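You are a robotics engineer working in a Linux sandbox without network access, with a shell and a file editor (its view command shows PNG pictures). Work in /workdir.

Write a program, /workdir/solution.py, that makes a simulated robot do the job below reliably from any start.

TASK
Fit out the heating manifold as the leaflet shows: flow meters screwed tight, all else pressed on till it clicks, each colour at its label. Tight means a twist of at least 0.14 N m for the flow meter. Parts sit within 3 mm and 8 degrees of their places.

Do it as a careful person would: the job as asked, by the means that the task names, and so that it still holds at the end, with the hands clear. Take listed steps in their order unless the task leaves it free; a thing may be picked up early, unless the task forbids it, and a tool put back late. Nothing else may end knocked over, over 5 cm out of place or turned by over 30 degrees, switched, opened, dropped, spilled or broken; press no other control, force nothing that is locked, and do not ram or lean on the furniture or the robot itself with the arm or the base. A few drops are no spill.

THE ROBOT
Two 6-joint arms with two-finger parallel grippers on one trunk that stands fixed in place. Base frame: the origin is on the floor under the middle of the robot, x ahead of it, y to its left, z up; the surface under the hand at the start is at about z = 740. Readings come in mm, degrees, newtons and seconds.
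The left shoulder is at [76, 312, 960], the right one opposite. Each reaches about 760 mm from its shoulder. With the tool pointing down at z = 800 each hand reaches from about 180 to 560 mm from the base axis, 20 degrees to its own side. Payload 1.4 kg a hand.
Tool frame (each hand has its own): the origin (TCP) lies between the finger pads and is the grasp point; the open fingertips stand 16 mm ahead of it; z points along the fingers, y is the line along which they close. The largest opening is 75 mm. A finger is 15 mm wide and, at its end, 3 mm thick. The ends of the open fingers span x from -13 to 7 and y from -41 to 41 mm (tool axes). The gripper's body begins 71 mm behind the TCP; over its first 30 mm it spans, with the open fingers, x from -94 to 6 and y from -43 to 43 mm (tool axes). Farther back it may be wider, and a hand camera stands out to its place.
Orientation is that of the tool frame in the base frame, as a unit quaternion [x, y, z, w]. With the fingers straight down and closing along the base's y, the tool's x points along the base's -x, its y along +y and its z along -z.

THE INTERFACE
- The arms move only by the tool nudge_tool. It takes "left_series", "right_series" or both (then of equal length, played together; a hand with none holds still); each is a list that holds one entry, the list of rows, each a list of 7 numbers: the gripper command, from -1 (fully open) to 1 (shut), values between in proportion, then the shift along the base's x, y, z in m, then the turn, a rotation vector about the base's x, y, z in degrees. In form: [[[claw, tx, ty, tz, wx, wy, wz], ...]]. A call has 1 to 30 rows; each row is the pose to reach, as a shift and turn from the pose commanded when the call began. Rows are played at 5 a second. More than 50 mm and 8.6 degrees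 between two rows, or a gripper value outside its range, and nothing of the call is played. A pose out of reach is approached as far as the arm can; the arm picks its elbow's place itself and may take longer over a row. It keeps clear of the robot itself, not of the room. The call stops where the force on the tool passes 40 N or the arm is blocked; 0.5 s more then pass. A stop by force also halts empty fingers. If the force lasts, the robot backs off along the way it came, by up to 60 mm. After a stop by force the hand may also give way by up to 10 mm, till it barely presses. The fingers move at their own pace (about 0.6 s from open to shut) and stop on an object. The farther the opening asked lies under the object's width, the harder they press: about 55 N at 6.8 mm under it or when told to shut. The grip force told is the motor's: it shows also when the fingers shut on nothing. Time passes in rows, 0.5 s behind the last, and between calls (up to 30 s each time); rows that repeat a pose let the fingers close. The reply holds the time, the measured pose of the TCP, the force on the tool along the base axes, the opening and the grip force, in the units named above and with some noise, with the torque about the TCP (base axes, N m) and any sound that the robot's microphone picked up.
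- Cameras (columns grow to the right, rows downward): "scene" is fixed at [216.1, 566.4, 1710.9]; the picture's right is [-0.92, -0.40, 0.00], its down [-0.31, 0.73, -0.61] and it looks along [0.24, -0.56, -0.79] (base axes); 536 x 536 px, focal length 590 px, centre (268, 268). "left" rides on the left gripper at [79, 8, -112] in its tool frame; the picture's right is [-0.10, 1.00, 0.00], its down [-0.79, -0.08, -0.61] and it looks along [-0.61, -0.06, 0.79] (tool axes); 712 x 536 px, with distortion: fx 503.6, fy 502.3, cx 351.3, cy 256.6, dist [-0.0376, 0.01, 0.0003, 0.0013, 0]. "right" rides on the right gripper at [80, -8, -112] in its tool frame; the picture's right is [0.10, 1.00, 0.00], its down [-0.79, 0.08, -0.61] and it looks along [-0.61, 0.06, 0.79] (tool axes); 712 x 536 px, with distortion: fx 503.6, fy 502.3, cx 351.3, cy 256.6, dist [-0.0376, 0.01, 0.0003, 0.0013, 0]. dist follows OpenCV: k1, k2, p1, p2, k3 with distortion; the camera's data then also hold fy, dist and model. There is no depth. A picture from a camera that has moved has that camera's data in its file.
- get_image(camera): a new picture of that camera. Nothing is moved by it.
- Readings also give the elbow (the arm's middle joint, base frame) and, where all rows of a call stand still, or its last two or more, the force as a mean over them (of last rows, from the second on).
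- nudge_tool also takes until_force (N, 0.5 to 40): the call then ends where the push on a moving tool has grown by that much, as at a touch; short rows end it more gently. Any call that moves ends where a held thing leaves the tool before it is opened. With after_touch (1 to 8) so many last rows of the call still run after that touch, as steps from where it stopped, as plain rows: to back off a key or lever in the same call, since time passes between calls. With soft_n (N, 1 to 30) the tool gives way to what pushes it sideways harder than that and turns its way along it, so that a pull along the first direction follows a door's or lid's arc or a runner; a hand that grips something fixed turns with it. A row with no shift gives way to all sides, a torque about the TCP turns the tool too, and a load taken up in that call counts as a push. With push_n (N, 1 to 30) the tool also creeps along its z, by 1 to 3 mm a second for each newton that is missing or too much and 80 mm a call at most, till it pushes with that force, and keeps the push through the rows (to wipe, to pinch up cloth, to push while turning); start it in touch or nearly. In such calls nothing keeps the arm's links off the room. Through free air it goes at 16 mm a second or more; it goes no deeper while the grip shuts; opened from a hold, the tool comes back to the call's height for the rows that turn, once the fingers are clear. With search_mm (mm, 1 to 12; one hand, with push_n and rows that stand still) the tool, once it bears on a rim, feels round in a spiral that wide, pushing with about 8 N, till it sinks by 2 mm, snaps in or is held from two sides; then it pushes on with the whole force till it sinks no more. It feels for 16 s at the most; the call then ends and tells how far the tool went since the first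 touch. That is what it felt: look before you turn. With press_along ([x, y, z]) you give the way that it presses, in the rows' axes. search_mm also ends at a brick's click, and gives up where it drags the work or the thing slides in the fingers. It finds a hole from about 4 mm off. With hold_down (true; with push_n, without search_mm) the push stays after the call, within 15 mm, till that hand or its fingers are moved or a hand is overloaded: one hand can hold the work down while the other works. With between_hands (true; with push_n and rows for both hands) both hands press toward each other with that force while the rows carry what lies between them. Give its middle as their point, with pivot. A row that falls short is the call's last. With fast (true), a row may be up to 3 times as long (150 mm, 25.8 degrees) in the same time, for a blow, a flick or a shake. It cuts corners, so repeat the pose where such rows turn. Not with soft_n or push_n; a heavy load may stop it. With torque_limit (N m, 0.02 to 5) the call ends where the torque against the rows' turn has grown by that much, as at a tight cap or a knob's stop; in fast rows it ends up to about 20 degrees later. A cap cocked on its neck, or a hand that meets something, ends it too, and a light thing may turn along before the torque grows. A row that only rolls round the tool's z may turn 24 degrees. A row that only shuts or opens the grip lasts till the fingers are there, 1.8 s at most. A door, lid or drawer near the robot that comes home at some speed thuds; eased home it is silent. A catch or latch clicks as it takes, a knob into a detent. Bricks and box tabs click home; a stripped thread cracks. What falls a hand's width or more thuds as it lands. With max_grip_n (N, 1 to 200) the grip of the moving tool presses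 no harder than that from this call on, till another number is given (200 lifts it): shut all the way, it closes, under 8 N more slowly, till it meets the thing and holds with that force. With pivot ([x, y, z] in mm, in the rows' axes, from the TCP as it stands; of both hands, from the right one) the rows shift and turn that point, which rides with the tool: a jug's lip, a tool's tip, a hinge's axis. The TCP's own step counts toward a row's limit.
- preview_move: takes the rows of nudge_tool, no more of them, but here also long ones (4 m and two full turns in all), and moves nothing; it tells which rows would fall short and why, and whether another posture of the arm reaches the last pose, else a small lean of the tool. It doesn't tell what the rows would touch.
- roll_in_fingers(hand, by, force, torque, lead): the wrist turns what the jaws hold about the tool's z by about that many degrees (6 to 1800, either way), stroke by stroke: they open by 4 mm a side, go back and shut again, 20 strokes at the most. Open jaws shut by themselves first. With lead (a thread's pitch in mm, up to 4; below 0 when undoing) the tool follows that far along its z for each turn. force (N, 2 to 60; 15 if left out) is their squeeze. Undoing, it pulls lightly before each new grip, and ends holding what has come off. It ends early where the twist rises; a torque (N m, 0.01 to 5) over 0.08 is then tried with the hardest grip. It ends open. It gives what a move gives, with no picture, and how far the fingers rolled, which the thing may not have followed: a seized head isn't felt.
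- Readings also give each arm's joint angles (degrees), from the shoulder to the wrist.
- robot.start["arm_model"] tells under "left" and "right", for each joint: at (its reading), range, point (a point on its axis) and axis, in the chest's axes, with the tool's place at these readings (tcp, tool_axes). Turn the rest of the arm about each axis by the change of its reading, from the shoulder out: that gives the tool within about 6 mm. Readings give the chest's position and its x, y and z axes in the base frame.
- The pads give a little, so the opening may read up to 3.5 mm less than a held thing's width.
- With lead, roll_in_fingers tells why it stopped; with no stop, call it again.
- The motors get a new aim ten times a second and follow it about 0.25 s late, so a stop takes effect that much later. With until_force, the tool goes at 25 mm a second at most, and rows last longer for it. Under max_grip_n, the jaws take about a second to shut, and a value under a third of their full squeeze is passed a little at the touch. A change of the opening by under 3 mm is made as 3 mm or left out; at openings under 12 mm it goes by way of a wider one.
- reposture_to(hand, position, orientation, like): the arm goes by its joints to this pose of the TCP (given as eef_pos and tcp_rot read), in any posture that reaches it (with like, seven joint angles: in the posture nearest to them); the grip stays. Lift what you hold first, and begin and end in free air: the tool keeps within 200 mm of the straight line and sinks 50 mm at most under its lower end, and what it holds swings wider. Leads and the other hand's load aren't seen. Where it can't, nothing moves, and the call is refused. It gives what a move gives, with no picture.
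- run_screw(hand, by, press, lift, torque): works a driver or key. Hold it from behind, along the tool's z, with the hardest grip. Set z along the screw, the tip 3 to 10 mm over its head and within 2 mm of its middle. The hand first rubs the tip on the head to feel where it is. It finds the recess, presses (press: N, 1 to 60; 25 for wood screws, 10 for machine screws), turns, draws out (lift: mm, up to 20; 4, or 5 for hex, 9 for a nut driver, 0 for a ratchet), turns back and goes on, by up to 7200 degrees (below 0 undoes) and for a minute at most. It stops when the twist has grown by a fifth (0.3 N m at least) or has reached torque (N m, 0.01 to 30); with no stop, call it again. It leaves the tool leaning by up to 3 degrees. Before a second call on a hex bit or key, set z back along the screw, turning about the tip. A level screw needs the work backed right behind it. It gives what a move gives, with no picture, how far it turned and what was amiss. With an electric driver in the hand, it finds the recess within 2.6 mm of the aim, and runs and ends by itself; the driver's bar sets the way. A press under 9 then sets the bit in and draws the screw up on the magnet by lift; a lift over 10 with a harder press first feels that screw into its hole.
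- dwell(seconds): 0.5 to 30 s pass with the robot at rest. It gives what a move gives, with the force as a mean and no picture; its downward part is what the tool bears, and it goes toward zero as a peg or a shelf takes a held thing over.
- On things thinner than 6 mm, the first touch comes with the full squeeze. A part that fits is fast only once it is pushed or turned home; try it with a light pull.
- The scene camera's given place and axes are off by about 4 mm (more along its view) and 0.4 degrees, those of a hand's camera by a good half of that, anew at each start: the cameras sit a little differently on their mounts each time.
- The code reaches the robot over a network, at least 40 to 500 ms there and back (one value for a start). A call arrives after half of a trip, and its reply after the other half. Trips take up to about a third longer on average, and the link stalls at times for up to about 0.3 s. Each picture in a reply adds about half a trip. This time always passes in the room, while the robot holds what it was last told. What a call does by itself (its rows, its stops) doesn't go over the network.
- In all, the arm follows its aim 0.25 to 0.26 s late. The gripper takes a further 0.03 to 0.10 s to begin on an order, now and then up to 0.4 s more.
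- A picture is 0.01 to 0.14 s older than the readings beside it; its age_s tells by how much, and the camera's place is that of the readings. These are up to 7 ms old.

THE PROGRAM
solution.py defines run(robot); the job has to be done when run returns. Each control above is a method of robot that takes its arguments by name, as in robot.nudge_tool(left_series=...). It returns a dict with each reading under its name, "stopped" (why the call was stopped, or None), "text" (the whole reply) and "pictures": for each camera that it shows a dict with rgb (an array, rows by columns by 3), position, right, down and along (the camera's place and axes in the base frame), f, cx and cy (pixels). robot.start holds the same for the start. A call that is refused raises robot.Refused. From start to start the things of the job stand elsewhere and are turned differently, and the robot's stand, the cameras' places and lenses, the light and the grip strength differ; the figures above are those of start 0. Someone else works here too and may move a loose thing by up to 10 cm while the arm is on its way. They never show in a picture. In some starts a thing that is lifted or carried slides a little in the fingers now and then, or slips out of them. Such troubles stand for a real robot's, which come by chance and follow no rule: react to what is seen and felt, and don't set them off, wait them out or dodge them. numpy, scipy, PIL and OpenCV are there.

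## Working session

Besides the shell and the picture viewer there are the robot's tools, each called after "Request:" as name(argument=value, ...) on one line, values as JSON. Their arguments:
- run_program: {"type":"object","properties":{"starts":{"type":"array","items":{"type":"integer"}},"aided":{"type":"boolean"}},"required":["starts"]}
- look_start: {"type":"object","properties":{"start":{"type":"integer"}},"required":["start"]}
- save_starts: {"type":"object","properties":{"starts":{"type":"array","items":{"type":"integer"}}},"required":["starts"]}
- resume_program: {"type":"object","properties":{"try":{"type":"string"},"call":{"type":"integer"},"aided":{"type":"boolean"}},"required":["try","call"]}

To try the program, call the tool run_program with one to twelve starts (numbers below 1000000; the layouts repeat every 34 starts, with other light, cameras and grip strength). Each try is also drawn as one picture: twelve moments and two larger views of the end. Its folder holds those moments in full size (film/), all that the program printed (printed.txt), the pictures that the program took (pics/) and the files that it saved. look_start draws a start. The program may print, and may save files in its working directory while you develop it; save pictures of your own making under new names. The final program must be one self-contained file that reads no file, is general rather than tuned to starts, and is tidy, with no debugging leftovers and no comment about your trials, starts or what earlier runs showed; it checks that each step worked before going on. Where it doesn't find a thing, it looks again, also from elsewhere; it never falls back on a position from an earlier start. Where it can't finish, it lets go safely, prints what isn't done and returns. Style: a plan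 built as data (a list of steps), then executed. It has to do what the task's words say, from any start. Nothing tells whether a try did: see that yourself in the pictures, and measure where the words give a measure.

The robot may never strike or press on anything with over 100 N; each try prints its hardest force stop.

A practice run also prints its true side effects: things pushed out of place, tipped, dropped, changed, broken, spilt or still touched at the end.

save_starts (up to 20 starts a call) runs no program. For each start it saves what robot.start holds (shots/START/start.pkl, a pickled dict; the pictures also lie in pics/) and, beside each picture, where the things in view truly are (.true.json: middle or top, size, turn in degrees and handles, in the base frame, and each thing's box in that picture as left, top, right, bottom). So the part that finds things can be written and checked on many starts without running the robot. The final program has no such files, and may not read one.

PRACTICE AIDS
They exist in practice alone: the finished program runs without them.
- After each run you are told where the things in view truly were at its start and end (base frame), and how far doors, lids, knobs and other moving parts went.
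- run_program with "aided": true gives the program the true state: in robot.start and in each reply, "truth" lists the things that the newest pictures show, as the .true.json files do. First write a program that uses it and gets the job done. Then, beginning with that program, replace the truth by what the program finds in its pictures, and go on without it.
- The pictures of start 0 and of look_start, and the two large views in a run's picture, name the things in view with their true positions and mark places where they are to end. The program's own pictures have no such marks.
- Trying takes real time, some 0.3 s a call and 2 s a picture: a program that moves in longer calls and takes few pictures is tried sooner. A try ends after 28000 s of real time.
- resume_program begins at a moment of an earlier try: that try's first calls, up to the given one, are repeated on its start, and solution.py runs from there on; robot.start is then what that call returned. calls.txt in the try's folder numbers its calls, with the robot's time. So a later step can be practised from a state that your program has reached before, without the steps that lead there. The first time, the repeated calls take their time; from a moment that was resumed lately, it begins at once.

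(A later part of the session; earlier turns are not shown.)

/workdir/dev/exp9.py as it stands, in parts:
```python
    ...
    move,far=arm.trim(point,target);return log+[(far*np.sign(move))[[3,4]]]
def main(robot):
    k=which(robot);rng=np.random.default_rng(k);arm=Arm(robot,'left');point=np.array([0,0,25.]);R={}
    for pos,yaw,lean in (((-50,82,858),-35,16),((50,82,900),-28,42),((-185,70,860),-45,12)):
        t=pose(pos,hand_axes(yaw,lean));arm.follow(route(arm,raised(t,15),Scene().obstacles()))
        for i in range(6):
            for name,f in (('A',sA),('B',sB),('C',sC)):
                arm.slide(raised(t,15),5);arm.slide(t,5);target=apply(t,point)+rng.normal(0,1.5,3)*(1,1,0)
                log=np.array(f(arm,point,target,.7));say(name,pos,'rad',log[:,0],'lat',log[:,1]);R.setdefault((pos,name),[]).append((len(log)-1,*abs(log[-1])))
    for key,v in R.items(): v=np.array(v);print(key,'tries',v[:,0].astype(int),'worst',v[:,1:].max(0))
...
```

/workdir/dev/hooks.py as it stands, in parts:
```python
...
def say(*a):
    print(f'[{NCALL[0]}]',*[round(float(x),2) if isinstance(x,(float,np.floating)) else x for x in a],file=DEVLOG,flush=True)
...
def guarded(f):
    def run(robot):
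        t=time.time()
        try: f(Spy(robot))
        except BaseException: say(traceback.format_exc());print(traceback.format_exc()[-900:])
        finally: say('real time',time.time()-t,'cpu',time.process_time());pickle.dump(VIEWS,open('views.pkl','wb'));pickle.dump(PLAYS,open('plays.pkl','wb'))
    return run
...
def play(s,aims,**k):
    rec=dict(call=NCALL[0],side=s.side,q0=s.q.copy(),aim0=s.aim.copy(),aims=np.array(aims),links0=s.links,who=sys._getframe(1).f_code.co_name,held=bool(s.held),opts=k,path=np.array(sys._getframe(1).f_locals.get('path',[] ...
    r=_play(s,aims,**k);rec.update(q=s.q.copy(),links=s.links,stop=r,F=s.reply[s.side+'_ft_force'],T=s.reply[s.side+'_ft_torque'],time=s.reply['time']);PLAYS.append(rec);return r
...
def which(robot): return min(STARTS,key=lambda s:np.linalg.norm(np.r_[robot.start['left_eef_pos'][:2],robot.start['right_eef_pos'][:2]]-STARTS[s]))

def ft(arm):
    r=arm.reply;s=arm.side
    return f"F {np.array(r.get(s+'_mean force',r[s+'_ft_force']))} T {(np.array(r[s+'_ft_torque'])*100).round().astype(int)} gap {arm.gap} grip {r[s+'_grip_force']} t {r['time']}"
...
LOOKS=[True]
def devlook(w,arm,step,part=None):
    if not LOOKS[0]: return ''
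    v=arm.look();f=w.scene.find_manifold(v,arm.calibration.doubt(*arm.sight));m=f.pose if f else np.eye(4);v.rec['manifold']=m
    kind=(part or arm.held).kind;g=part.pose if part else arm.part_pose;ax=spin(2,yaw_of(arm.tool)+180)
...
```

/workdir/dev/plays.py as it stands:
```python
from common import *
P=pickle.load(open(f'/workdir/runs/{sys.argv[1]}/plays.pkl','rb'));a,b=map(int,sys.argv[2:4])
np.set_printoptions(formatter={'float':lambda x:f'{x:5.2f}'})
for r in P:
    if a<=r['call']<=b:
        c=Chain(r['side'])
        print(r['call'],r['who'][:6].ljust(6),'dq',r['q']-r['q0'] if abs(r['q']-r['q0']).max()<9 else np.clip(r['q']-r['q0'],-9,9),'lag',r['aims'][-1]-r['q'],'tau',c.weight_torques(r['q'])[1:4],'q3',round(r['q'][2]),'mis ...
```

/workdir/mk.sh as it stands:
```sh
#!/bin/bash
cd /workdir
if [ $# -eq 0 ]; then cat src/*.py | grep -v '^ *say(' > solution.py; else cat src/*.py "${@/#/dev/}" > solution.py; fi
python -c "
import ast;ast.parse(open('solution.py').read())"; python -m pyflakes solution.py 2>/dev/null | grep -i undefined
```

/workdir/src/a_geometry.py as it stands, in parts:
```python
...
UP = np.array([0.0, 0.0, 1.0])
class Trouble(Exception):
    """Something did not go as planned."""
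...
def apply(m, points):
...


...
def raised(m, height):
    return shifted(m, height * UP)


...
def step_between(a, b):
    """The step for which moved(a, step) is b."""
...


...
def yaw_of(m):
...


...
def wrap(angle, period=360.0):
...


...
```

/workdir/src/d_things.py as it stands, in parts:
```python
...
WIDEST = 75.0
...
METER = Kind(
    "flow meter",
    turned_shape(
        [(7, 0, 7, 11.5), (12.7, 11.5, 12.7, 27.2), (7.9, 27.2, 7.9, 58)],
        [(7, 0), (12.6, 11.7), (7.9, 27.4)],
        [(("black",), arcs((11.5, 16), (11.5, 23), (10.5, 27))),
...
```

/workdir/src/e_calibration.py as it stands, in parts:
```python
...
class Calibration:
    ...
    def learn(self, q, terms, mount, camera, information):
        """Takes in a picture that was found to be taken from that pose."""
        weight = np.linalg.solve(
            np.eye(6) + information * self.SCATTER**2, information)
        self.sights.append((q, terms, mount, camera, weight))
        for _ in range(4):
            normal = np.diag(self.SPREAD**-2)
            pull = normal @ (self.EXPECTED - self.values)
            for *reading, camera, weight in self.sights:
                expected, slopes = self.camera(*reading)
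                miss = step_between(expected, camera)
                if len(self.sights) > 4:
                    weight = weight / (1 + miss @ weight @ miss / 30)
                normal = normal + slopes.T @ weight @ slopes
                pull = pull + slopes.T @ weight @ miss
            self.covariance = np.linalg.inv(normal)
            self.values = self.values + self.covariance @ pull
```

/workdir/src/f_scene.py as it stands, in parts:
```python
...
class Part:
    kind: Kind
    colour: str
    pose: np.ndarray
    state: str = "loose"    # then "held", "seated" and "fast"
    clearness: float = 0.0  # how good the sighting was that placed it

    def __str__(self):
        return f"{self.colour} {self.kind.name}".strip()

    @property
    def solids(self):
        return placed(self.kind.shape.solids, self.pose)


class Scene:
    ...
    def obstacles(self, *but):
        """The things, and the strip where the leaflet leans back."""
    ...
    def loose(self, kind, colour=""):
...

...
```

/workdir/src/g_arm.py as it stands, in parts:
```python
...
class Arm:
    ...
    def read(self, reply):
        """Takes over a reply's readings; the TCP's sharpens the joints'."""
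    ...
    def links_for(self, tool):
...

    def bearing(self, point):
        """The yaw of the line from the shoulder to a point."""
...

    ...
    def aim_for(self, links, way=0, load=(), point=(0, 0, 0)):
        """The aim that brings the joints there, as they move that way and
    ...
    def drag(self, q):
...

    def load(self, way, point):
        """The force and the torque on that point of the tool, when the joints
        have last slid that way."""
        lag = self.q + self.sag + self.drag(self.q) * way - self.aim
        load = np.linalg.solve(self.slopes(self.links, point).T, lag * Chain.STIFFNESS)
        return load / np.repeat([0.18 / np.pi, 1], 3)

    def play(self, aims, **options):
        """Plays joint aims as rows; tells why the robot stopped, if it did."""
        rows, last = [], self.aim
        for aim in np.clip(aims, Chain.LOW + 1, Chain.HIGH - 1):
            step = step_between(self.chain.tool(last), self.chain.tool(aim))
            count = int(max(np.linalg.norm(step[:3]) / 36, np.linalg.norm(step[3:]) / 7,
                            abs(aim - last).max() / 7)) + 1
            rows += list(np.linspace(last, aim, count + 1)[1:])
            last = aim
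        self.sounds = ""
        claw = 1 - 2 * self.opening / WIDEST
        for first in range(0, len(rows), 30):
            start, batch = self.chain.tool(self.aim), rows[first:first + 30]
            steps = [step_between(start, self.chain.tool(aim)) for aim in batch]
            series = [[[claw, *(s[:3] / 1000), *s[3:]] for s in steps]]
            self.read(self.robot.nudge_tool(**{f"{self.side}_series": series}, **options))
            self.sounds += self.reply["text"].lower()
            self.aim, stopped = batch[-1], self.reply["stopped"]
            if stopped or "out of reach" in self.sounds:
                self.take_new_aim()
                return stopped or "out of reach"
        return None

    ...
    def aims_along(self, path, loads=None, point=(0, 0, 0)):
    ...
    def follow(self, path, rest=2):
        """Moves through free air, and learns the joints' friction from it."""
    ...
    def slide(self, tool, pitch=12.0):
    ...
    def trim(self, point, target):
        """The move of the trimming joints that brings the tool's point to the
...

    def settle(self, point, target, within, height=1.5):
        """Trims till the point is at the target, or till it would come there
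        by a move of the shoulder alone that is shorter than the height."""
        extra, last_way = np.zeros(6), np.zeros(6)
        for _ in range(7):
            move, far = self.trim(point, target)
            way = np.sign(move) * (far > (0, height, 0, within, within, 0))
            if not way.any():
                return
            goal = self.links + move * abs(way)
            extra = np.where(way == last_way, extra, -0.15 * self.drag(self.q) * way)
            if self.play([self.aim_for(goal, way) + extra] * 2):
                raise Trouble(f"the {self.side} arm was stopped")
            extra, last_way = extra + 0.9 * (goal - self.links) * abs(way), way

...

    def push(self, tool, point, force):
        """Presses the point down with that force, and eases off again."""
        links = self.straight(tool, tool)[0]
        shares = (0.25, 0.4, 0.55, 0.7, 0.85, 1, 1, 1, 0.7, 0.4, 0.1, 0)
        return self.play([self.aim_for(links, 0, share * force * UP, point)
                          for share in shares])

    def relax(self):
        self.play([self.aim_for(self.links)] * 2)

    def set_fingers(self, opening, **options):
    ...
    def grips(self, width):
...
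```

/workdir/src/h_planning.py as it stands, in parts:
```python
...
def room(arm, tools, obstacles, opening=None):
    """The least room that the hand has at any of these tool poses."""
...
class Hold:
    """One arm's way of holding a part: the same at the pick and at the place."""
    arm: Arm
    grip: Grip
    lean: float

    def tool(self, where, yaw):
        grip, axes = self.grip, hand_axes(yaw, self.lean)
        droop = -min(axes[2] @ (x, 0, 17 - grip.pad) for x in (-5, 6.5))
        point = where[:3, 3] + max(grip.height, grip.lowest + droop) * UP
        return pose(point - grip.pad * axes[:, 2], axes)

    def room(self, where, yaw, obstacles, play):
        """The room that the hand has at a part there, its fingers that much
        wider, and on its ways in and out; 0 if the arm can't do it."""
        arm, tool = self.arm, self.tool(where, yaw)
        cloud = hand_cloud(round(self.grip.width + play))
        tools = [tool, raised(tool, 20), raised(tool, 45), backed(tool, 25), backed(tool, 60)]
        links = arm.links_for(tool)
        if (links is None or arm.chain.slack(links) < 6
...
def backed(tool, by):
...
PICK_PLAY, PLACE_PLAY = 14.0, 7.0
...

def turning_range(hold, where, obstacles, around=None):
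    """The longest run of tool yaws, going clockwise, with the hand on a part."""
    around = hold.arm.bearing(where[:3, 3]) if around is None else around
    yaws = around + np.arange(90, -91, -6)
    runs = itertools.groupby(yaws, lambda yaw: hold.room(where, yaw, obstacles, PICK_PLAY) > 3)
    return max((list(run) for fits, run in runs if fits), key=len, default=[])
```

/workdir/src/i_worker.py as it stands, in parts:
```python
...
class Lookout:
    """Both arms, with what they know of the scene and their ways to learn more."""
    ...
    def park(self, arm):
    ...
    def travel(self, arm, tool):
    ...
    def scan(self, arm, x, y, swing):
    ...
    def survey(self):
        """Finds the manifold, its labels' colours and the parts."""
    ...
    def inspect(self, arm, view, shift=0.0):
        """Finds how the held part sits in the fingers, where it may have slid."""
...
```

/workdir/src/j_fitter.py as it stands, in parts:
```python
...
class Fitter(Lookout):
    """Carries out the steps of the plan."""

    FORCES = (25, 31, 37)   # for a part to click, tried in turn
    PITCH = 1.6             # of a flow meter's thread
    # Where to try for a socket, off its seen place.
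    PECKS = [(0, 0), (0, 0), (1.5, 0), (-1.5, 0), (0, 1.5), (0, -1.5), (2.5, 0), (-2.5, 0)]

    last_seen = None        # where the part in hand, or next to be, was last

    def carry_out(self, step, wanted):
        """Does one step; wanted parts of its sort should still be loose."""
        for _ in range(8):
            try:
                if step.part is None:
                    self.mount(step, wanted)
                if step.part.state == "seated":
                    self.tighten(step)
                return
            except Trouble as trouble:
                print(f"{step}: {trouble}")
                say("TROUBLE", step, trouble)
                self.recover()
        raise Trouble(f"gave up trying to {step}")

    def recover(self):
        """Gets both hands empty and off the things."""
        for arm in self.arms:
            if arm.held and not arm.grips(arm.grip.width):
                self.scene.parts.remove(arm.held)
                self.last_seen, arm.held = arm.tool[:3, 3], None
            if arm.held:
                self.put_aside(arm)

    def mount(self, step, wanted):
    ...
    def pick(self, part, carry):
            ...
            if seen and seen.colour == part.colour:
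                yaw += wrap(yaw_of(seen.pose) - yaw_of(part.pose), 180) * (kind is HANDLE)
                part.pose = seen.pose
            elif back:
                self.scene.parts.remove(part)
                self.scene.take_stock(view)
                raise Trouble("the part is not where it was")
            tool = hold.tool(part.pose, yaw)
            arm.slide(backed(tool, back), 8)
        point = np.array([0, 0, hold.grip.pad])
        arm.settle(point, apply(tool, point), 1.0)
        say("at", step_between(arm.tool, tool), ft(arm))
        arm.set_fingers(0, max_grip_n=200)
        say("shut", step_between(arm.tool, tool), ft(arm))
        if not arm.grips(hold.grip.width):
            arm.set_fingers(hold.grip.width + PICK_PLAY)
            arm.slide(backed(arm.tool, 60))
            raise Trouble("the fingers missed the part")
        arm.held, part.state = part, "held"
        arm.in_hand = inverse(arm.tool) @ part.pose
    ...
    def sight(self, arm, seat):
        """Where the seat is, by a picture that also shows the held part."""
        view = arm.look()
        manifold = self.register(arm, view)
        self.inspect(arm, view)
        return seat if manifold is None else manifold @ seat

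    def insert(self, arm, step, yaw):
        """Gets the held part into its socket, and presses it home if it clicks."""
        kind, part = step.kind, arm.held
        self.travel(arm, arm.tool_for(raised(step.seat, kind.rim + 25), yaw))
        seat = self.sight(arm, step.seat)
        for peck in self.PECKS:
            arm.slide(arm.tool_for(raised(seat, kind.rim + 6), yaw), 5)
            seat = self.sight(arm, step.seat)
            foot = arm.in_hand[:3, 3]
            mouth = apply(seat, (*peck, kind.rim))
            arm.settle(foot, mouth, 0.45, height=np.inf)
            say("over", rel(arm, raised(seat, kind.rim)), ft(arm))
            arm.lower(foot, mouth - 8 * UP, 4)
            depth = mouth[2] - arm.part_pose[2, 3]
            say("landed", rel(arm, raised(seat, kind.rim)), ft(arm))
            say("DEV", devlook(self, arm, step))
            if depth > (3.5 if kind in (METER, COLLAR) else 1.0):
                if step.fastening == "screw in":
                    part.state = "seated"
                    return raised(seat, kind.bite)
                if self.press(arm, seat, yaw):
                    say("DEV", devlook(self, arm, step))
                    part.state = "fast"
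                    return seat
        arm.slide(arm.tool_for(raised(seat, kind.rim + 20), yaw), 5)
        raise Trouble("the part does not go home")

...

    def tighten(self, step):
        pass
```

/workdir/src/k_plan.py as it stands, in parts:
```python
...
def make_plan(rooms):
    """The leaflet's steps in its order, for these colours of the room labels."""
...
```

```bash
cd /workdir && grep -h "^\[[0-9]*\] C" runs/018_start0/dev.txt runs/018_start1/dev.txt | cut -c1-150; grep -h "real time" runs/018_start*/dev.txt
```

```text
[11] C (-50, 82, 858) rad [-2.5  0.3] lat [2.6 0.1]
[29] C (-50, 82, 858) rad [ 0.9 -0.9  0.1] lat [-1.3 -0.3 -0.1]
[43] C (-50, 82, 858) rad [-0.3 -0.7 -3.6 -0.6] lat [ 1.1  0.1 -0.6 -0.2]
[62] C (-50, 82, 858) rad [-0.1 -1.3  0.1 -0.4] lat [1.5 0.3 0.9 0.6]
[77] C (-50, 82, 858) rad [ 0.1 -0.4] lat [1.9 0.5]
[96] C (-50, 82, 858) rad [ 2.2 -2.1  0.3  0.5  0.5] lat [-0.6 -0.5 -2.1  1.0  0.0]
[107] C (50, 82, 900) rad [0.3] lat [-0.4]
[131] C (50, 82, 900) rad [ 3.5 -0.7 -1.0  0.7  1.1 -0.8 -1.5] lat [-1.2  1.5 -0.5 -2.2  1.7  0.0 -1.3]
[145] C (50, 82, 900) rad [1.0 0.3] lat [ 3.9 -0.6]
[159] C (50, 82, 900) rad [-1.5 -2.9 -0.2 -0.2 -0.5] lat [ 0.3 -0.2  1.0 -1.0 -0.6]
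[175] C (50, 82, 900) rad [-0.7 -3.0 -1.5 -0.9  0.3] lat [-1.5  0.7  1.3 -0.8 -0.3]
[191] C (50, 82, 900) rad [ 2.4 -2.5 -0.9 -0.2] lat [-1.8 -0.7  2.1 -0.6]
[204] C (-185, 70, 860) rad [-0.1] lat [-0.2]
[214] C (-185, 70, 860) rad [ 2.0 -2.0  0.3] lat [-1.8 -0.7 -0.3]
[227] C (-185, 70, 860) rad [ 1.4 -3.1 -0.4 -0.4 -0.6] lat [ 2.3  0.8 -0.7 -1.2  0.3]
[239] C (-185, 70, 860) rad [-0.5] lat [0.5]
[250] C (-185, 70, 860) rad [0.3] lat [-0.1]
[260] C (-185, 70, 860) rad [ 3.3 -0.1] lat [-2.9  0.5]
[14] C (-50, 82, 858) rad [ 1.3 -0.5] lat [ 0.1 -0.3]
[22] C (-50, 82, 858) rad [-0.2] lat [-0.5]
[36] C (-50, 82, 858) rad [ 1.5 -4.5 -0.5] lat [-5.7 -0.4 -0.1]
[51] C (-50, 82, 858) rad [-2.2 -4.0 -1.2 -0.2] lat [ 1.5  0.1 -0.4 -0.3]
[69] C (-50, 82, 858) rad [-0.4 -1.1 -0.5  0.1  0.1] lat [-1.0 -0.5  0.8 -1.1 -0.2]
[86] C (-50, 82, 858) rad [ 3.2 -4.3 -1.9  0.5] lat [-0.9  1.2 -0.6 -0.6]
[102] C (50, 82, 900) rad [0.7] lat [-0.2]
[113] C (50, 82, 900) rad [ 1.0 -1.7 -0.8 -0.0 -0.0] lat [ 2.3 -1.1  0.5 -0.9 -0.6]
[131] C (50, 82, 900) rad [ 0.4 -0.6 -0.6 -0.3] lat [-2.5  2.1 -1.5 -0.7]
[149] C (50, 82, 900) rad [-2.1 -0.1] lat [-1.5  0.6]
[159] C (50, 82, 900) rad [-1.5 -1.3 -0.7] lat [-0.1 -1.3 -0.4]
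[180] C (50, 82, 900) rad [-1.9 -3.1 -2.2  0.3] lat [-2.1  0.0  0.4 -0.3]
[196] C (-185, 70, 860) rad [ 0.0  0.8 -1.6 -0.3] lat [-1.1  1.0 -0.5 -0.6]
[213] C (-185, 70, 860) rad [ 1.9 -3.0 -2.0  1.0  1.2 -0.6] lat [ 3.9 -1.0  1.1 -1.4  1.1 -0.4]
[226] C (-185, 70, 860) rad [ 1.6 -3.9  1.5 -0.1] lat [ 1.1 -1.3 -0.1 -0.5]
[248] C (-185, 70, 860) rad [-2.1 -1.4 -0.8 -1.2  0.4] lat [ 1.2  0.8 -1.7  0.8  0.3]
[261] C (-185, 70, 860) rad [-1.0 -3.9 -0.7] lat [-0.5  0.2  0.0]
[272] C (-185, 70, 860) rad [ 1.6 -2.2  0.0] lat [ 1.8 -0.0 -0.5]
[260] real time 281.5 cpu 2.95
[272] real time 304.23 cpu 3.06
```

```bash
cd /workdir && python - <<'EOF'
s=open('dev/exp9.py').read()
i=s.index('def main')
s=s[:i]+'''
def wob(rep,n,top,end):
  def f(arm,point,target,within):
    log=[]
    for _ in range(5):
        move,far=arm.trim(point,target);log.append((far*np.sign(move))[[3,4]])
        off=far>(0,np.inf,0,within,within,0)
        if not off.any(): return log
        goal=arm.links+move*off;mid=np.where(off,arm.aim_for(goal),arm.aim);d=arm.drag(arm.q)*off
        rows=[]
        for i,a in enumerate(np.linspace(d+top*off,end*d,n)): rows+=[mid+(-1)**i*a]*rep
        arm.play(rows+[mid]);arm.sag+=.5*(goal-arm.links)*off
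    move,far=arm.trim(point,target);return log+[(far*np.sign(move))[[3,4]]]
  return f
'''+s[i:].replace("(('A',sA),('B',sB),('C',sC))","(('D',wob(2,10,.7,.3)),('E',wob(1,16,1.2,.4)),('F',wob(1,10,.8,.4)))")
open('dev/exp9.py','w').write(s)
EOF
./mk.sh hooks.py exp9.py
```

```text
(no output)
```

Request:
run_program(starts=[0,1])

```text
start 0: the program ran to its end; ended at 819 s after 266 calls; force stops 0; side effects: none; picture: runs/019_start0/film.png
truly, at the start (base frame, mm): flow meter middle [422.0, 259.0, 777.0], turned -80.0 degrees; flow meter middle [483.0, 270.0, 777.0], turned -80.0 degrees; flow meter middle [544.0, 280.0, 777.0], turned -80.0 degrees; flow meter middle [606.0, 291.0, 777.0], turned -80.0 degrees; lock collar middle [400.0, -180.0, 750.0], turned -90.0 degrees; lock collar middle [424.0, -331.0, 750.0], turned -72.0 degrees; lock collar middle [683.0, -230.0, 750.0], turned -86.0 degrees; lock collar middle [538.0, -306.0, 750.0], turned -100.0 degrees; valve head middle [583.0, -385.0, 766.0], turned -91.0 degrees; valve head middle [334.0, -349.0, 766.0], turned -51.0 degrees; valve head middle [752.0, -348.0, 766.0], turned -75.0 degrees; valve head middle [515.0, -382.0, 766.0], turned -92.0 degrees; pipe thermometer middle [412.0, 319.0, 759.0], turned -80.0 degrees; pipe thermometer middle [473.0, 329.0, 759.0], turned -80.0 degrees; wing handle middle [464.0, -430.0, 752.0], turned -82.0 degrees; wing handle middle [513.0, -481.0, 752.0], turned -79.0 degrees
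truly, at the end (base frame, mm): flow meter middle [422.0, 259.0, 777.0], turned -80.0 degrees; flow meter middle [483.0, 270.0, 777.0], turned -80.0 degrees; flow meter middle [544.0, 280.0, 777.0], turned -80.0 degrees; flow meter middle [606.0, 291.0, 777.0], turned -80.0 degrees; lock collar middle [400.0, -180.0, 750.0], turned -90.0 degrees; lock collar middle [424.0, -331.0, 750.0], turned -72.0 degrees; lock collar middle [683.0, -230.0, 750.0], turned -86.0 degrees; lock collar middle [538.0, -306.0, 750.0], turned -100.0 degrees; valve head middle [583.0, -385.0, 766.0], turned -91.0 degrees; valve head middle [334.0, -349.0, 766.0], turned -51.0 degrees; valve head middle [752.0, -348.0, 766.0], turned -75.0 degrees; valve head middle [515.0, -382.0, 766.0], turned -92.0 degrees; pipe thermometer middle [412.0, 319.0, 759.0], turned -80.0 degrees; pipe thermometer middle [473.0, 329.0, 759.0], turned -80.0 degrees; wing handle middle [464.0, -430.0, 752.0], turned -82.0 degrees; wing handle middle [513.0, -481.0, 752.0], turned -79.0 degrees
((-50, 82, 858), 'D') tries [2 3 1 5 2 2] worst [0.6 1.3]
((-50, 82, 858), 'E') tries [3 1 3 4 3 5] worst [0.4 0.7]
((-50, 82, 858), 'F') tries [3 4 5 5 5 2] worst [1.0 1.2]
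((50, 82, 900), 'D') tries [3 5 2 3 3 3] worst [1.2 0.9]
((50, 82, 900), 'E') tries [3 5 2 1 1 2] worst [0.4 0.8]
((50, 82, 900), 'F') tries [2 5 1 5 4 2] worst [0.9 1.4]
((-185, 70, 860), 'D') tries [3 2 2 1 0 3] worst [0.6 0.5]
((-185, 70, 860), 'E') tries [5 1 4 5 0 3] worst [0.9 1.0]
((-185, 70, 860), 'F') tries [5 2 2 1 4 2] worst [0.8 1.7]

start 1: the program ran to its end; ended at 860 s after 270 calls; force stops 0; side effects: none; picture: runs/019_start1/film.png
truly, at the start (base frame, mm): flow meter middle [393.0, 236.0, 777.0], turned -85.0 degrees; flow meter middle [455.0, 242.0, 777.0], turned -85.0 degrees; flow meter middle [516.0, 248.0, 777.0], turned -85.0 degrees; flow meter middle [578.0, 253.0, 777.0], turned -85.0 degrees; lock collar middle [292.0, -206.0, 750.0], turned -122.0 degrees; lock collar middle [500.0, -304.0, 750.0], turned -64.0 degrees; lock collar middle [586.0, -301.0, 750.0], turned -104.0 degrees; lock collar middle [641.0, -330.0, 750.0], turned -93.0 degrees; valve head middle [574.0, -386.0, 766.0], turned -78.0 degrees; valve head middle [378.0, -403.0, 766.0], turned -102.0 degrees; valve head middle [688.0, -400.0, 766.0], turned -60.0 degrees; valve head middle [496.0, -374.0, 766.0], turned -66.0 degrees; pipe thermometer middle [387.0, 296.0, 759.0], turned -85.0 degrees; pipe thermometer middle [449.0, 302.0, 759.0], turned -85.0 degrees; wing handle middle [471.0, -465.0, 752.0], turned -79.0 degrees; wing handle middle [574.0, -483.0, 752.0], turned -123.0 degrees
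truly, at the end (base frame, mm): flow meter middle [393.0, 236.0, 777.0], turned -85.0 degrees; flow meter middle [455.0, 242.0, 777.0], turned -85.0 degrees; flow meter middle [516.0, 248.0, 777.0], turned -85.0 degrees; flow meter middle [578.0, 253.0, 777.0], turned -85.0 degrees; lock collar middle [292.0, -206.0, 750.0], turned -122.0 degrees; lock collar middle [500.0, -304.0, 750.0], turned -64.0 degrees; lock collar middle [586.0, -301.0, 750.0], turned -104.0 degrees; lock collar middle [641.0, -330.0, 750.0], turned -93.0 degrees; valve head middle [574.0, -386.0, 766.0], turned -78.0 degrees; valve head middle [378.0, -403.0, 766.0], turned -102.0 degrees; valve head middle [688.0, -400.0, 766.0], turned -60.0 degrees; valve head middle [496.0, -374.0, 766.0], turned -66.0 degrees; pipe thermometer middle [387.0, 296.0, 759.0], turned -85.0 degrees; pipe thermometer middle [449.0, 302.0, 759.0], turned -85.0 degrees; wing handle middle [471.0, -465.0, 752.0], turned -79.0 degrees; wing handle middle [574.0, -483.0, 752.0], turned -123.0 degrees
((-50, 82, 858), 'D') tries [1 0 5 2 5 3] worst [1.1 1.0]
((-50, 82, 858), 'E') tries [2 4 1 2 3 4] worst [0.7 0.6]
((-50, 82, 858), 'F') tries [0 5 4 4 5 5] worst [0.7 1.2]
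((50, 82, 900), 'D') tries [1 2 4 5 2 3] worst [1.2 1.1]
((50, 82, 900), 'E') tries [2 5 3 3 5 0] worst [0.6 1.4]
((50, 82, 900), 'F') tries [2 5 1 3 5 5] worst [1.2 1.8]
((-185, 70, 860), 'D') tries [3 2 3 4 0 5] worst [0.5 0.5]
((-185, 70, 860), 'E') tries [1 3 2 0 0 5] worst [0.7 0.7]
((-185, 70, 860), 'F') tries [4 4 1 5 5 1] worst [0.7 1.7]
```

```bash
cd /workdir && grep -h "^\[[0-9]*\] [DE]" runs/019_start0/dev.txt | cut -c1-150 | head -24; python dev/plays.py 019_start0 4 24 | cut -c1-120
```

```text
[5] D (-50, 82, 858) rad [-0.8 -2.4 -0.5] lat [ 1.6 -0.7 -0.4]
[10] E (-50, 82, 858) rad [-1.6 -2.1 -1.4  0.0] lat [-1.3  0.5 -0.6  0.7]
[20] D (-50, 82, 858) rad [ 3.9 -4.4  0.3  0.2] lat [-1.7 -1.5 -0.9  0.7]
[23] E (-50, 82, 858) rad [3.8 0.1] lat [-2.1  0.2]
[32] D (-50, 82, 858) rad [2.4 0.1] lat [2.1 0.0]
[37] E (-50, 82, 858) rad [-0.8 -1.6 -1.9  0.4] lat [ 0.5  1.4 -0.6 -0.3]
[51] D (-50, 82, 858) rad [ 2.3 -2.2 -0.8  0.8 -1.5 -0.3] lat [-1.3 -2.6  2.2  0.4 -0.1 -1.3]
[57] E (-50, 82, 858) rad [ 2.4 -0.4 -0.3 -0.4 -0.3] lat [-0.3 -1.0 -1.3 -1.2  0.0]
[68] D (-50, 82, 858) rad [ 3.0 -2.4  0.1] lat [-1.8  0.5  0.3]
[73] E (-50, 82, 858) rad [-1.8 -1.6 -1.3 -0.4] lat [ 0.2 -0.5 -0.9 -0.4]
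[84] D (-50, 82, 858) rad [ 5.0 -2.6  0.6] lat [ 0.3  1.8 -0.2]
[91] E (-50, 82, 858) rad [-1.1 -1.3 -1.3  0.2  0.0 -0.0] lat [ 2.9  1.2  0.0 -1.0 -1.2 -0.3]
[101] D (50, 82, 900) rad [ 4.1 -0.8 -0.7 -0.3] lat [ 2.1  0.6  0.2 -0.2]
[106] E (50, 82, 900) rad [-2.4 -3.6 -1.2 -0.4] lat [-0.6 -0.6 -0.7 -0.3]
[117] D (50, 82, 900) rad [ 0.6  1.8 -1.5  0.9 -0.8 -1.2] lat [ 1.3  1.5 -0.3 -0.0  1.0 -0.9]
[124] E (50, 82, 900) rad [-1.7 -1.6 -1.3 -1.0 -0.8  0.1] lat [ 2.4  0.7  0.3 -0.7  0.3  0.8]
[135] D (50, 82, 900) rad [-1.2 -4.0 -0.4] lat [0.2 0.1 0.0]
[139] E (50, 82, 900) rad [2.1 0.4 0.2] lat [-2.6 -0.9 -0.4]
[147] D (50, 82, 900) rad [ 0.6  1.3 -2.3 -0.3] lat [-1.3 -0.7  0.4 -0.5]
[150] E (50, 82, 900) rad [ 3.1 -0.4] lat [ 0.5 -0.1]
[162] D (50, 82, 900) rad [2.7 0.5 0.4 0.0] lat [ 2.7  1.4 -1.1  0.2]
[165] E (50, 82, 900) rad [ 3.1 -0.0] lat [1.5 0.3]
[176] D (50, 82, 900) rad [ 5.7 -2.2  0.5 -0.0] lat [-0.5 -0.3  1.3 -0.3]
[180] E (50, 82, 900) rad [-1.5 -1.0 -0.3] lat [-1.5  0.5  0.2]
4 f      dq [ 0.01 -0.02  0.13 -0.51 -0.00  0.00] lag [-0.09 -0.70 -0.02 -0.02  0.03 -0.10] tau [12.81  5.60  0.29] q3 5
5 follow dq [-0.01 -0.32 -3.63  3.18 -0.30 -0.00] lag [-0.03 -0.77 -1.93  1.41 -0.39 -0.18] tau [12.81  5.62  0.30] q3 4
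6 follow dq [ 0.01  0.10  3.42 -2.87  0.10  0.00] lag [ 0.00 -0.69  0.09 -0.45 -0.26 -0.26] tau [12.80  5.61  0.29] q3 5
7 f      dq [ 0.06 -0.03  0.68 -0.41 -0.19 -0.00] lag [-0.06 -0.66 -0.59  0.26 -0.15 -0.25] tau [12.79  5.60  0.28] q3 5
8 f      dq [-0.07 -0.04  0.00 -0.17 -0.01  0.00] lag [ 0.00 -0.62 -0.59 -0.07 -0.14 -0.26] tau [12.79  5.60  0.29] q3 5
9 f      dq [ 0.07 -0.05  0.01 -0.32  0.01 -0.00] lag [-0.07 -0.57 -0.60  0.10 -0.15 -0.25] tau [12.80  5.61  0.30] q3 5
10 follow dq [-0.09 -0.20 -4.39  4.01 -0.00  0.00] lag [-0.05  0.99 -1.89  1.35  0.11 -0.20] tau [12.79  5.63  0.31] q3 
11 follow dq [ 0.01  0.30  3.49 -2.81 -0.00  0.00] lag [ 0.01  1.39  0.11 -0.74  0.24 -0.22] tau [12.80  5.60  0.29] q3 
12 f      dq [-0.00  0.06 -0.04 -0.12  0.30 -0.00] lag [ 0.01  1.33  0.14 -0.23  0.30 -0.22] tau [12.81  5.61  0.29] q3 
13 f      dq [ 0.02  0.06  0.06 -0.07  0.29  0.00] lag [-0.01  1.27  0.09 -0.33  0.21 -0.22] tau [12.81  5.61  0.29] q3 
14 f      dq [-0.01  0.04  0.17 -0.40  0.20 -0.00] lag [-0.01  1.23 -0.08 -0.13  0.18 -0.22] tau [12.82  5.61  0.29] q3 
15 follow dq [ 0.08 -0.47 -4.07  3.51 -0.39 -0.10] lag [-0.06 -0.12 -1.62  1.07 -0.67 -0.12] tau [12.80  5.63  0.32] q3 
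16 follow dq [-0.04  0.30  2.89 -3.12 -0.09  0.10] lag [-0.14  1.23  1.01 -0.89 -0.58 -0.05] tau [12.83  5.63  0.31] q3 
17 f      dq [-0.06  0.14  1.01  0.99 -0.21  0.00] lag [-0.08  1.09 -0.00 -0.18  0.03 -0.05] tau [12.79  5.58  0.27] q3 
18 f      dq [-0.04  0.03  0.38 -1.28 -0.39 -0.00] lag [-0.04  1.06 -0.38  0.23  0.06 -0.05] tau [12.81  5.60  0.29] q3 
19 f      dq [ 0.03  0.03  0.02 -0.00 -0.31  0.00] lag [-0.07  1.03 -0.40  0.23  0.11 -0.05] tau [12.81  5.60  0.28] q3 
20 follow dq [-0.05 -0.39 -5.00  4.09  0.72 -0.00] lag [ 0.07 -0.15 -0.84  0.64  0.68 -0.17] tau [12.80  5.63  0.31] q3 
21 follow dq [ 0.16  0.37  4.99 -4.49 -0.02  0.01] lag [ 0.06  0.78 -0.08 -0.09  0.30 -0.20] tau [12.82  5.61  0.29] q3 
22 f      dq [ 0.08  0.05  0.03  0.80 -0.39 -0.00] lag [-0.02  0.73 -0.11  0.18 -0.21 -0.20] tau [12.80  5.59  0.27] q3 
23 follow dq [-0.20 -0.44 -4.76  3.75  0.20 -0.10] lag [-0.06 -0.26 -0.85  0.58  0.62 -0.09] tau [12.80  5.62  0.31] q3 
24 follow dq [ 0.02  0.35  4.07 -3.54 -0.01  0.10] lag [ 0.02  0.83  0.38 -0.87  0.69 -0.04] tau [12.81  5.61  0.29] q3 
```

```bash
cd /workdir && python - <<'EOF'
import re
s=open('src/g_arm.py').read()
a=s.index('    def load(self, way, point):');b=s.index('    def play(self')
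s=s[:a]+s[b:]
a=s.index('    def settle(self');b=s.index('    def push(self')
s=s[:a]+'''    def settle(self, point, target, within):
        """Trims the wrist till the shoulder alone would bring the point to the
        target.  A wobble that dies away frees the joints of their friction."""
        for _ in range(5):
            move, far = self.trim(point, target)
            off = far > (0, np.inf, 0, within, within, 0)
            if not off.any():
                return
            goal, drag = self.links + move * off, self.drag(self.q)
            aim, swings = self.aim_for(goal), np.linspace(drag + 1.2, 0.4 * drag, 16)
            if self.play([aim + (-1)**n * swing * off
                          for n, swing in enumerate(swings)] + [aim]):
                raise Trouble(f"the {self.side} arm was stopped")
            self.sag += 0.5 * (goal - self.links) * off

    def lower(self, point, target, force=0):
        """Lowers the point towards the target by the shoulder, then bears down."""
        move = self.trim(point, target)[0] * (0, 1, 0, 0, 0, 0)
        path = np.linspace(self.links, self.links + move, 6)[1:]
        way = np.sign(move)
        return self.play([self.aim_for(links, way) for links in path]
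                         + [self.aim_for(path[-1], way, share * force * UP, point)
                            for share in (0.3, 0.6, 1, 1)])

    def close_in(self, point, target, within):
        """Brings the point to a target that lies just under it."""
        self.settle(point, target, within)
        for _ in range(2):
            if abs(apply(self.tool, point)[2] - target[2]) > within:
                self.lower(point, target)

'''+s[b:]
open('src/g_arm.py','w').write(s)

s=open('src/h_planning.py').read()
a=s.index('def turning_range')
s=s[:a]+'''def turning_range(hold, where, obstacles):
    """The longest run of tool yaws, going clockwise, with the hand on a part."""
    yaws = hold.arm.bearing(where[:3, 3]) + np.arange(78, -79, -6)
    runs = itertools.groupby(yaws, lambda yaw: hold.room(where, yaw, obstacles, PICK_PLAY) > 4)
    return max((list(run) for fits, run in runs if fits), key=len, default=[])


def best_turning(arms, where, obstacles):
    """The best hold for screwing a flow meter in there, and its run of yaws."""
    holds = [Hold(arm, METER.grips[0], lean) for lean in (14, 18, 22, 26, 32) for arm in arms]
    return max(((hold, turning_range(hold, where, obstacles)) for hold in holds),
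               key=lambda option: len(option[1]) - 0.3 * option[0].lean)
'''
open('src/h_planning.py','w').write(s)

s=open('src/j_fitter.py').read()
s=s.replace('''            arm.slide(backed(tool, back), 8)
        point = np.array([0, 0, hold.grip.pad])
        arm.settle(point, apply(tool, point), 1.0)
''','''            arm.slide(backed(raised(tool, 4), back), 8)
        arm.close_in(hold.point, apply(tool, hold.point), 1.5)
''')
s=s.replace("arm.settle(foot, mouth, 0.45, height=np.inf)","arm.settle(foot, mouth, 0.8)")
a=s.index('    def tighten(self')
s=s[:a]+'''    def tighten(self, step):
        """Screws a flow meter in, stroke by stroke.  The fingers squeeze so
        lightly that they slip on it before its thread can strip."""
        part = step.part
        hold, yaws = best_turning(self.arms, step.seat, self.scene.obstacles(part))
        say("TURN", hold.arm.side, hold.lean, len(yaws), yaws[:1])
        if len(yaws) < 5:
            raise Trouble("no hand has room to turn the meter")
        arm, wide = hold.arm, hold.grip.width + 12
        arm.opening = wide
        self.travel(arm, backed(hold.tool(step.seat, yaws[0]), 50))
        seat = self.sight(arm, step.seat)

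        def tool(yaw):
            return hold.tool(raised(seat, max(0, METER.bite - part.turned * self.PITCH / 360)), yaw)

        arm.slide(tool(yaws[0]), 8)
        while part.state != "fast" and part.turned < 2600:
            arm.close_in(hold.point, apply(tool(yaws[0]), hold.point), 2)
            arm.set_fingers(0, max_grip_n=12 + max(0, part.turned - 1200) / 100)
            arm.play([arm.aim] * 2)
            if not arm.grips(hold.grip.width):
                break
            done = 0
            while part.state != "fast" and done < len(yaws) - 1:
                piece = yaws[done + 1:done + (30 if part.turned < 750 else 7)]
                path = [arm.links_for(tool(yaw)) for yaw in piece]
                twist = arm.twist(path, hold.point)
                done, part.turned = done + len(piece), part.turned + 6 * len(piece)
                say("turn", part.turned, twist, step_between(tool(piece[-1]), arm.tool), ft(arm))
                if twist > self.TIGHT:
                    part.state = "fast"
            if part.state == "fast": strip_test(self, arm, tool, yaws, done, hold.point)
            arm.relax()
            arm.set_fingers(wide)
            if part.state != "fast":
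                arm.follow([arm.links_for(tool(yaw)) for yaw in yaws[done - 1::-1]])
        arm.set_fingers(wide)
        arm.slide(backed(arm.tool, 55), 7)
        say("DEV", devlook(self, arm, step, part))
        if part.state != "fast":
            raise Trouble("the meter does not get tight")
'''
s=s.replace('''    PITCH = 1.6             # of a flow meter's thread
''','''    PITCH = 1.6             # of a flow meter's thread
    TIGHT = 0.24            # the leaflet's twist, and the wrist's friction on top
''')
s=s.replace('''        self.inspect(arm, view)
        return seat if''','''        if arm.held:
            self.inspect(arm, view)
        return seat if''')
open('src/j_fitter.py','w').write(s)

s=open('src/g_arm.py').read()
s=s.replace('''    def relax(self):''','''    def twist(self, path, point):
        """Turns along the path, bearing down a little; tells the twist felt."""
        aims = self.aims_along(path, [2 * UP] * len(path), point)
        if self.play(aims + aims[-1:]):
            raise Trouble(f"the {self.side} arm was stopped")
        return self.reply[f"{self.side}_ft_torque"][2]

    def relax(self):''')
open('src/g_arm.py','w').write(s)
s=open('src/h_planning.py').read()
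s=s.replace('''    lean: float

''','''    lean: float

    @property
    def point(self):
        """The grasp point in the tool frame."""
        return self.grip.pad * UP

''',1)
open('src/h_planning.py','w').write(s)
s=open('src/f_scene.py').read()
s=s.replace('''    clearness: float = 0.0  # how good the sighting was that placed it
''','''    clearness: float = 0.0  # how good the sighting was that placed it
    turned: float = 0.0     # how far it has been screwed in
''')
open('src/f_scene.py','w').write(s)
EOF
cat > dev/exp10.py <<'EOF'

STRIP=[False]
def strip_test(w,arm,tool,yaws,done,point):
    if not STRIP[0]: return
    STRIP[0]=False
    for grip in (18,24,32,45,200):
        arm.relax();arm.set_fingers(37);arm.follow([arm.links_for(tool(y)) for y in yaws[done::-1]]);arm.close_in(point,apply(tool(yaws[0]),point),2)
        arm.set_fingers(0,max_grip_n=grip);arm.play([arm.aim]*2);done=8
        for y in np.arange(yaws[0]-4,yaws[8]-1,-4):
            t=arm.twist([arm.links_for(tool(y))],point);say('strip',grip,yaws[0]-y,t,'lag',wrap(yaw_of(arm.tool)-180-y),ft(arm))
            if 'crack' in arm.sounds: return
_find=Lookout.find
def find(s,kind,colour,wanted,around=None):
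    for x,y,sw in ([] if around is None else [(*around[:2],0),(*around[:2],35),(*around[:2],-35)]):
        if len(s.scene.loose(kind,colour))>=wanted: break
        s.scan(s.left if y>60 else s.right,x,y,sw)
    return sorted(s.scene.loose(kind,colour),key=lambda p:-p.clearness)[:wanted]
Lookout.find=find
def main(robot):
    k=which(robot);w=Fitter(robot);w.survey();P=make_plan(w.scene.rooms);STRIP[0]=k==0;LOOKS[0]=False
    say([str(p) for p in w.scene.parts])
    for i,st in enumerate(P):
        w.last_seen=None
        try: w.carry_out(st,sum((o.kind,o.colour)==(st.kind,st.colour) for o in P[i:]));say('DONE',st)
        except Trouble as e: print('FAILED',st,e);say('FAILED',st,e)
    for arm in w.arms: w.park(arm)
run=guarded(main)
EOF
sed -i 's/for _ in range(8):\n            try/XX/' src/j_fitter.py
python - <<'EOF'
s=open('/workdir/src/j_fitter.py').read()
s=s.replace('for _ in range(8):','for _ in range(4):')
s=s.replace('''                self.last_seen, arm.held = arm.tool[:3, 3], None
''','''                self.last_seen, arm.held = arm.tool[:3, 3], None
                arm.set_fingers(WIDEST)
''')
open('/workdir/src/j_fitter.py','w').write(s)
EOF
./mk.sh hooks.py exp10.py
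```

```text
(no output)
```

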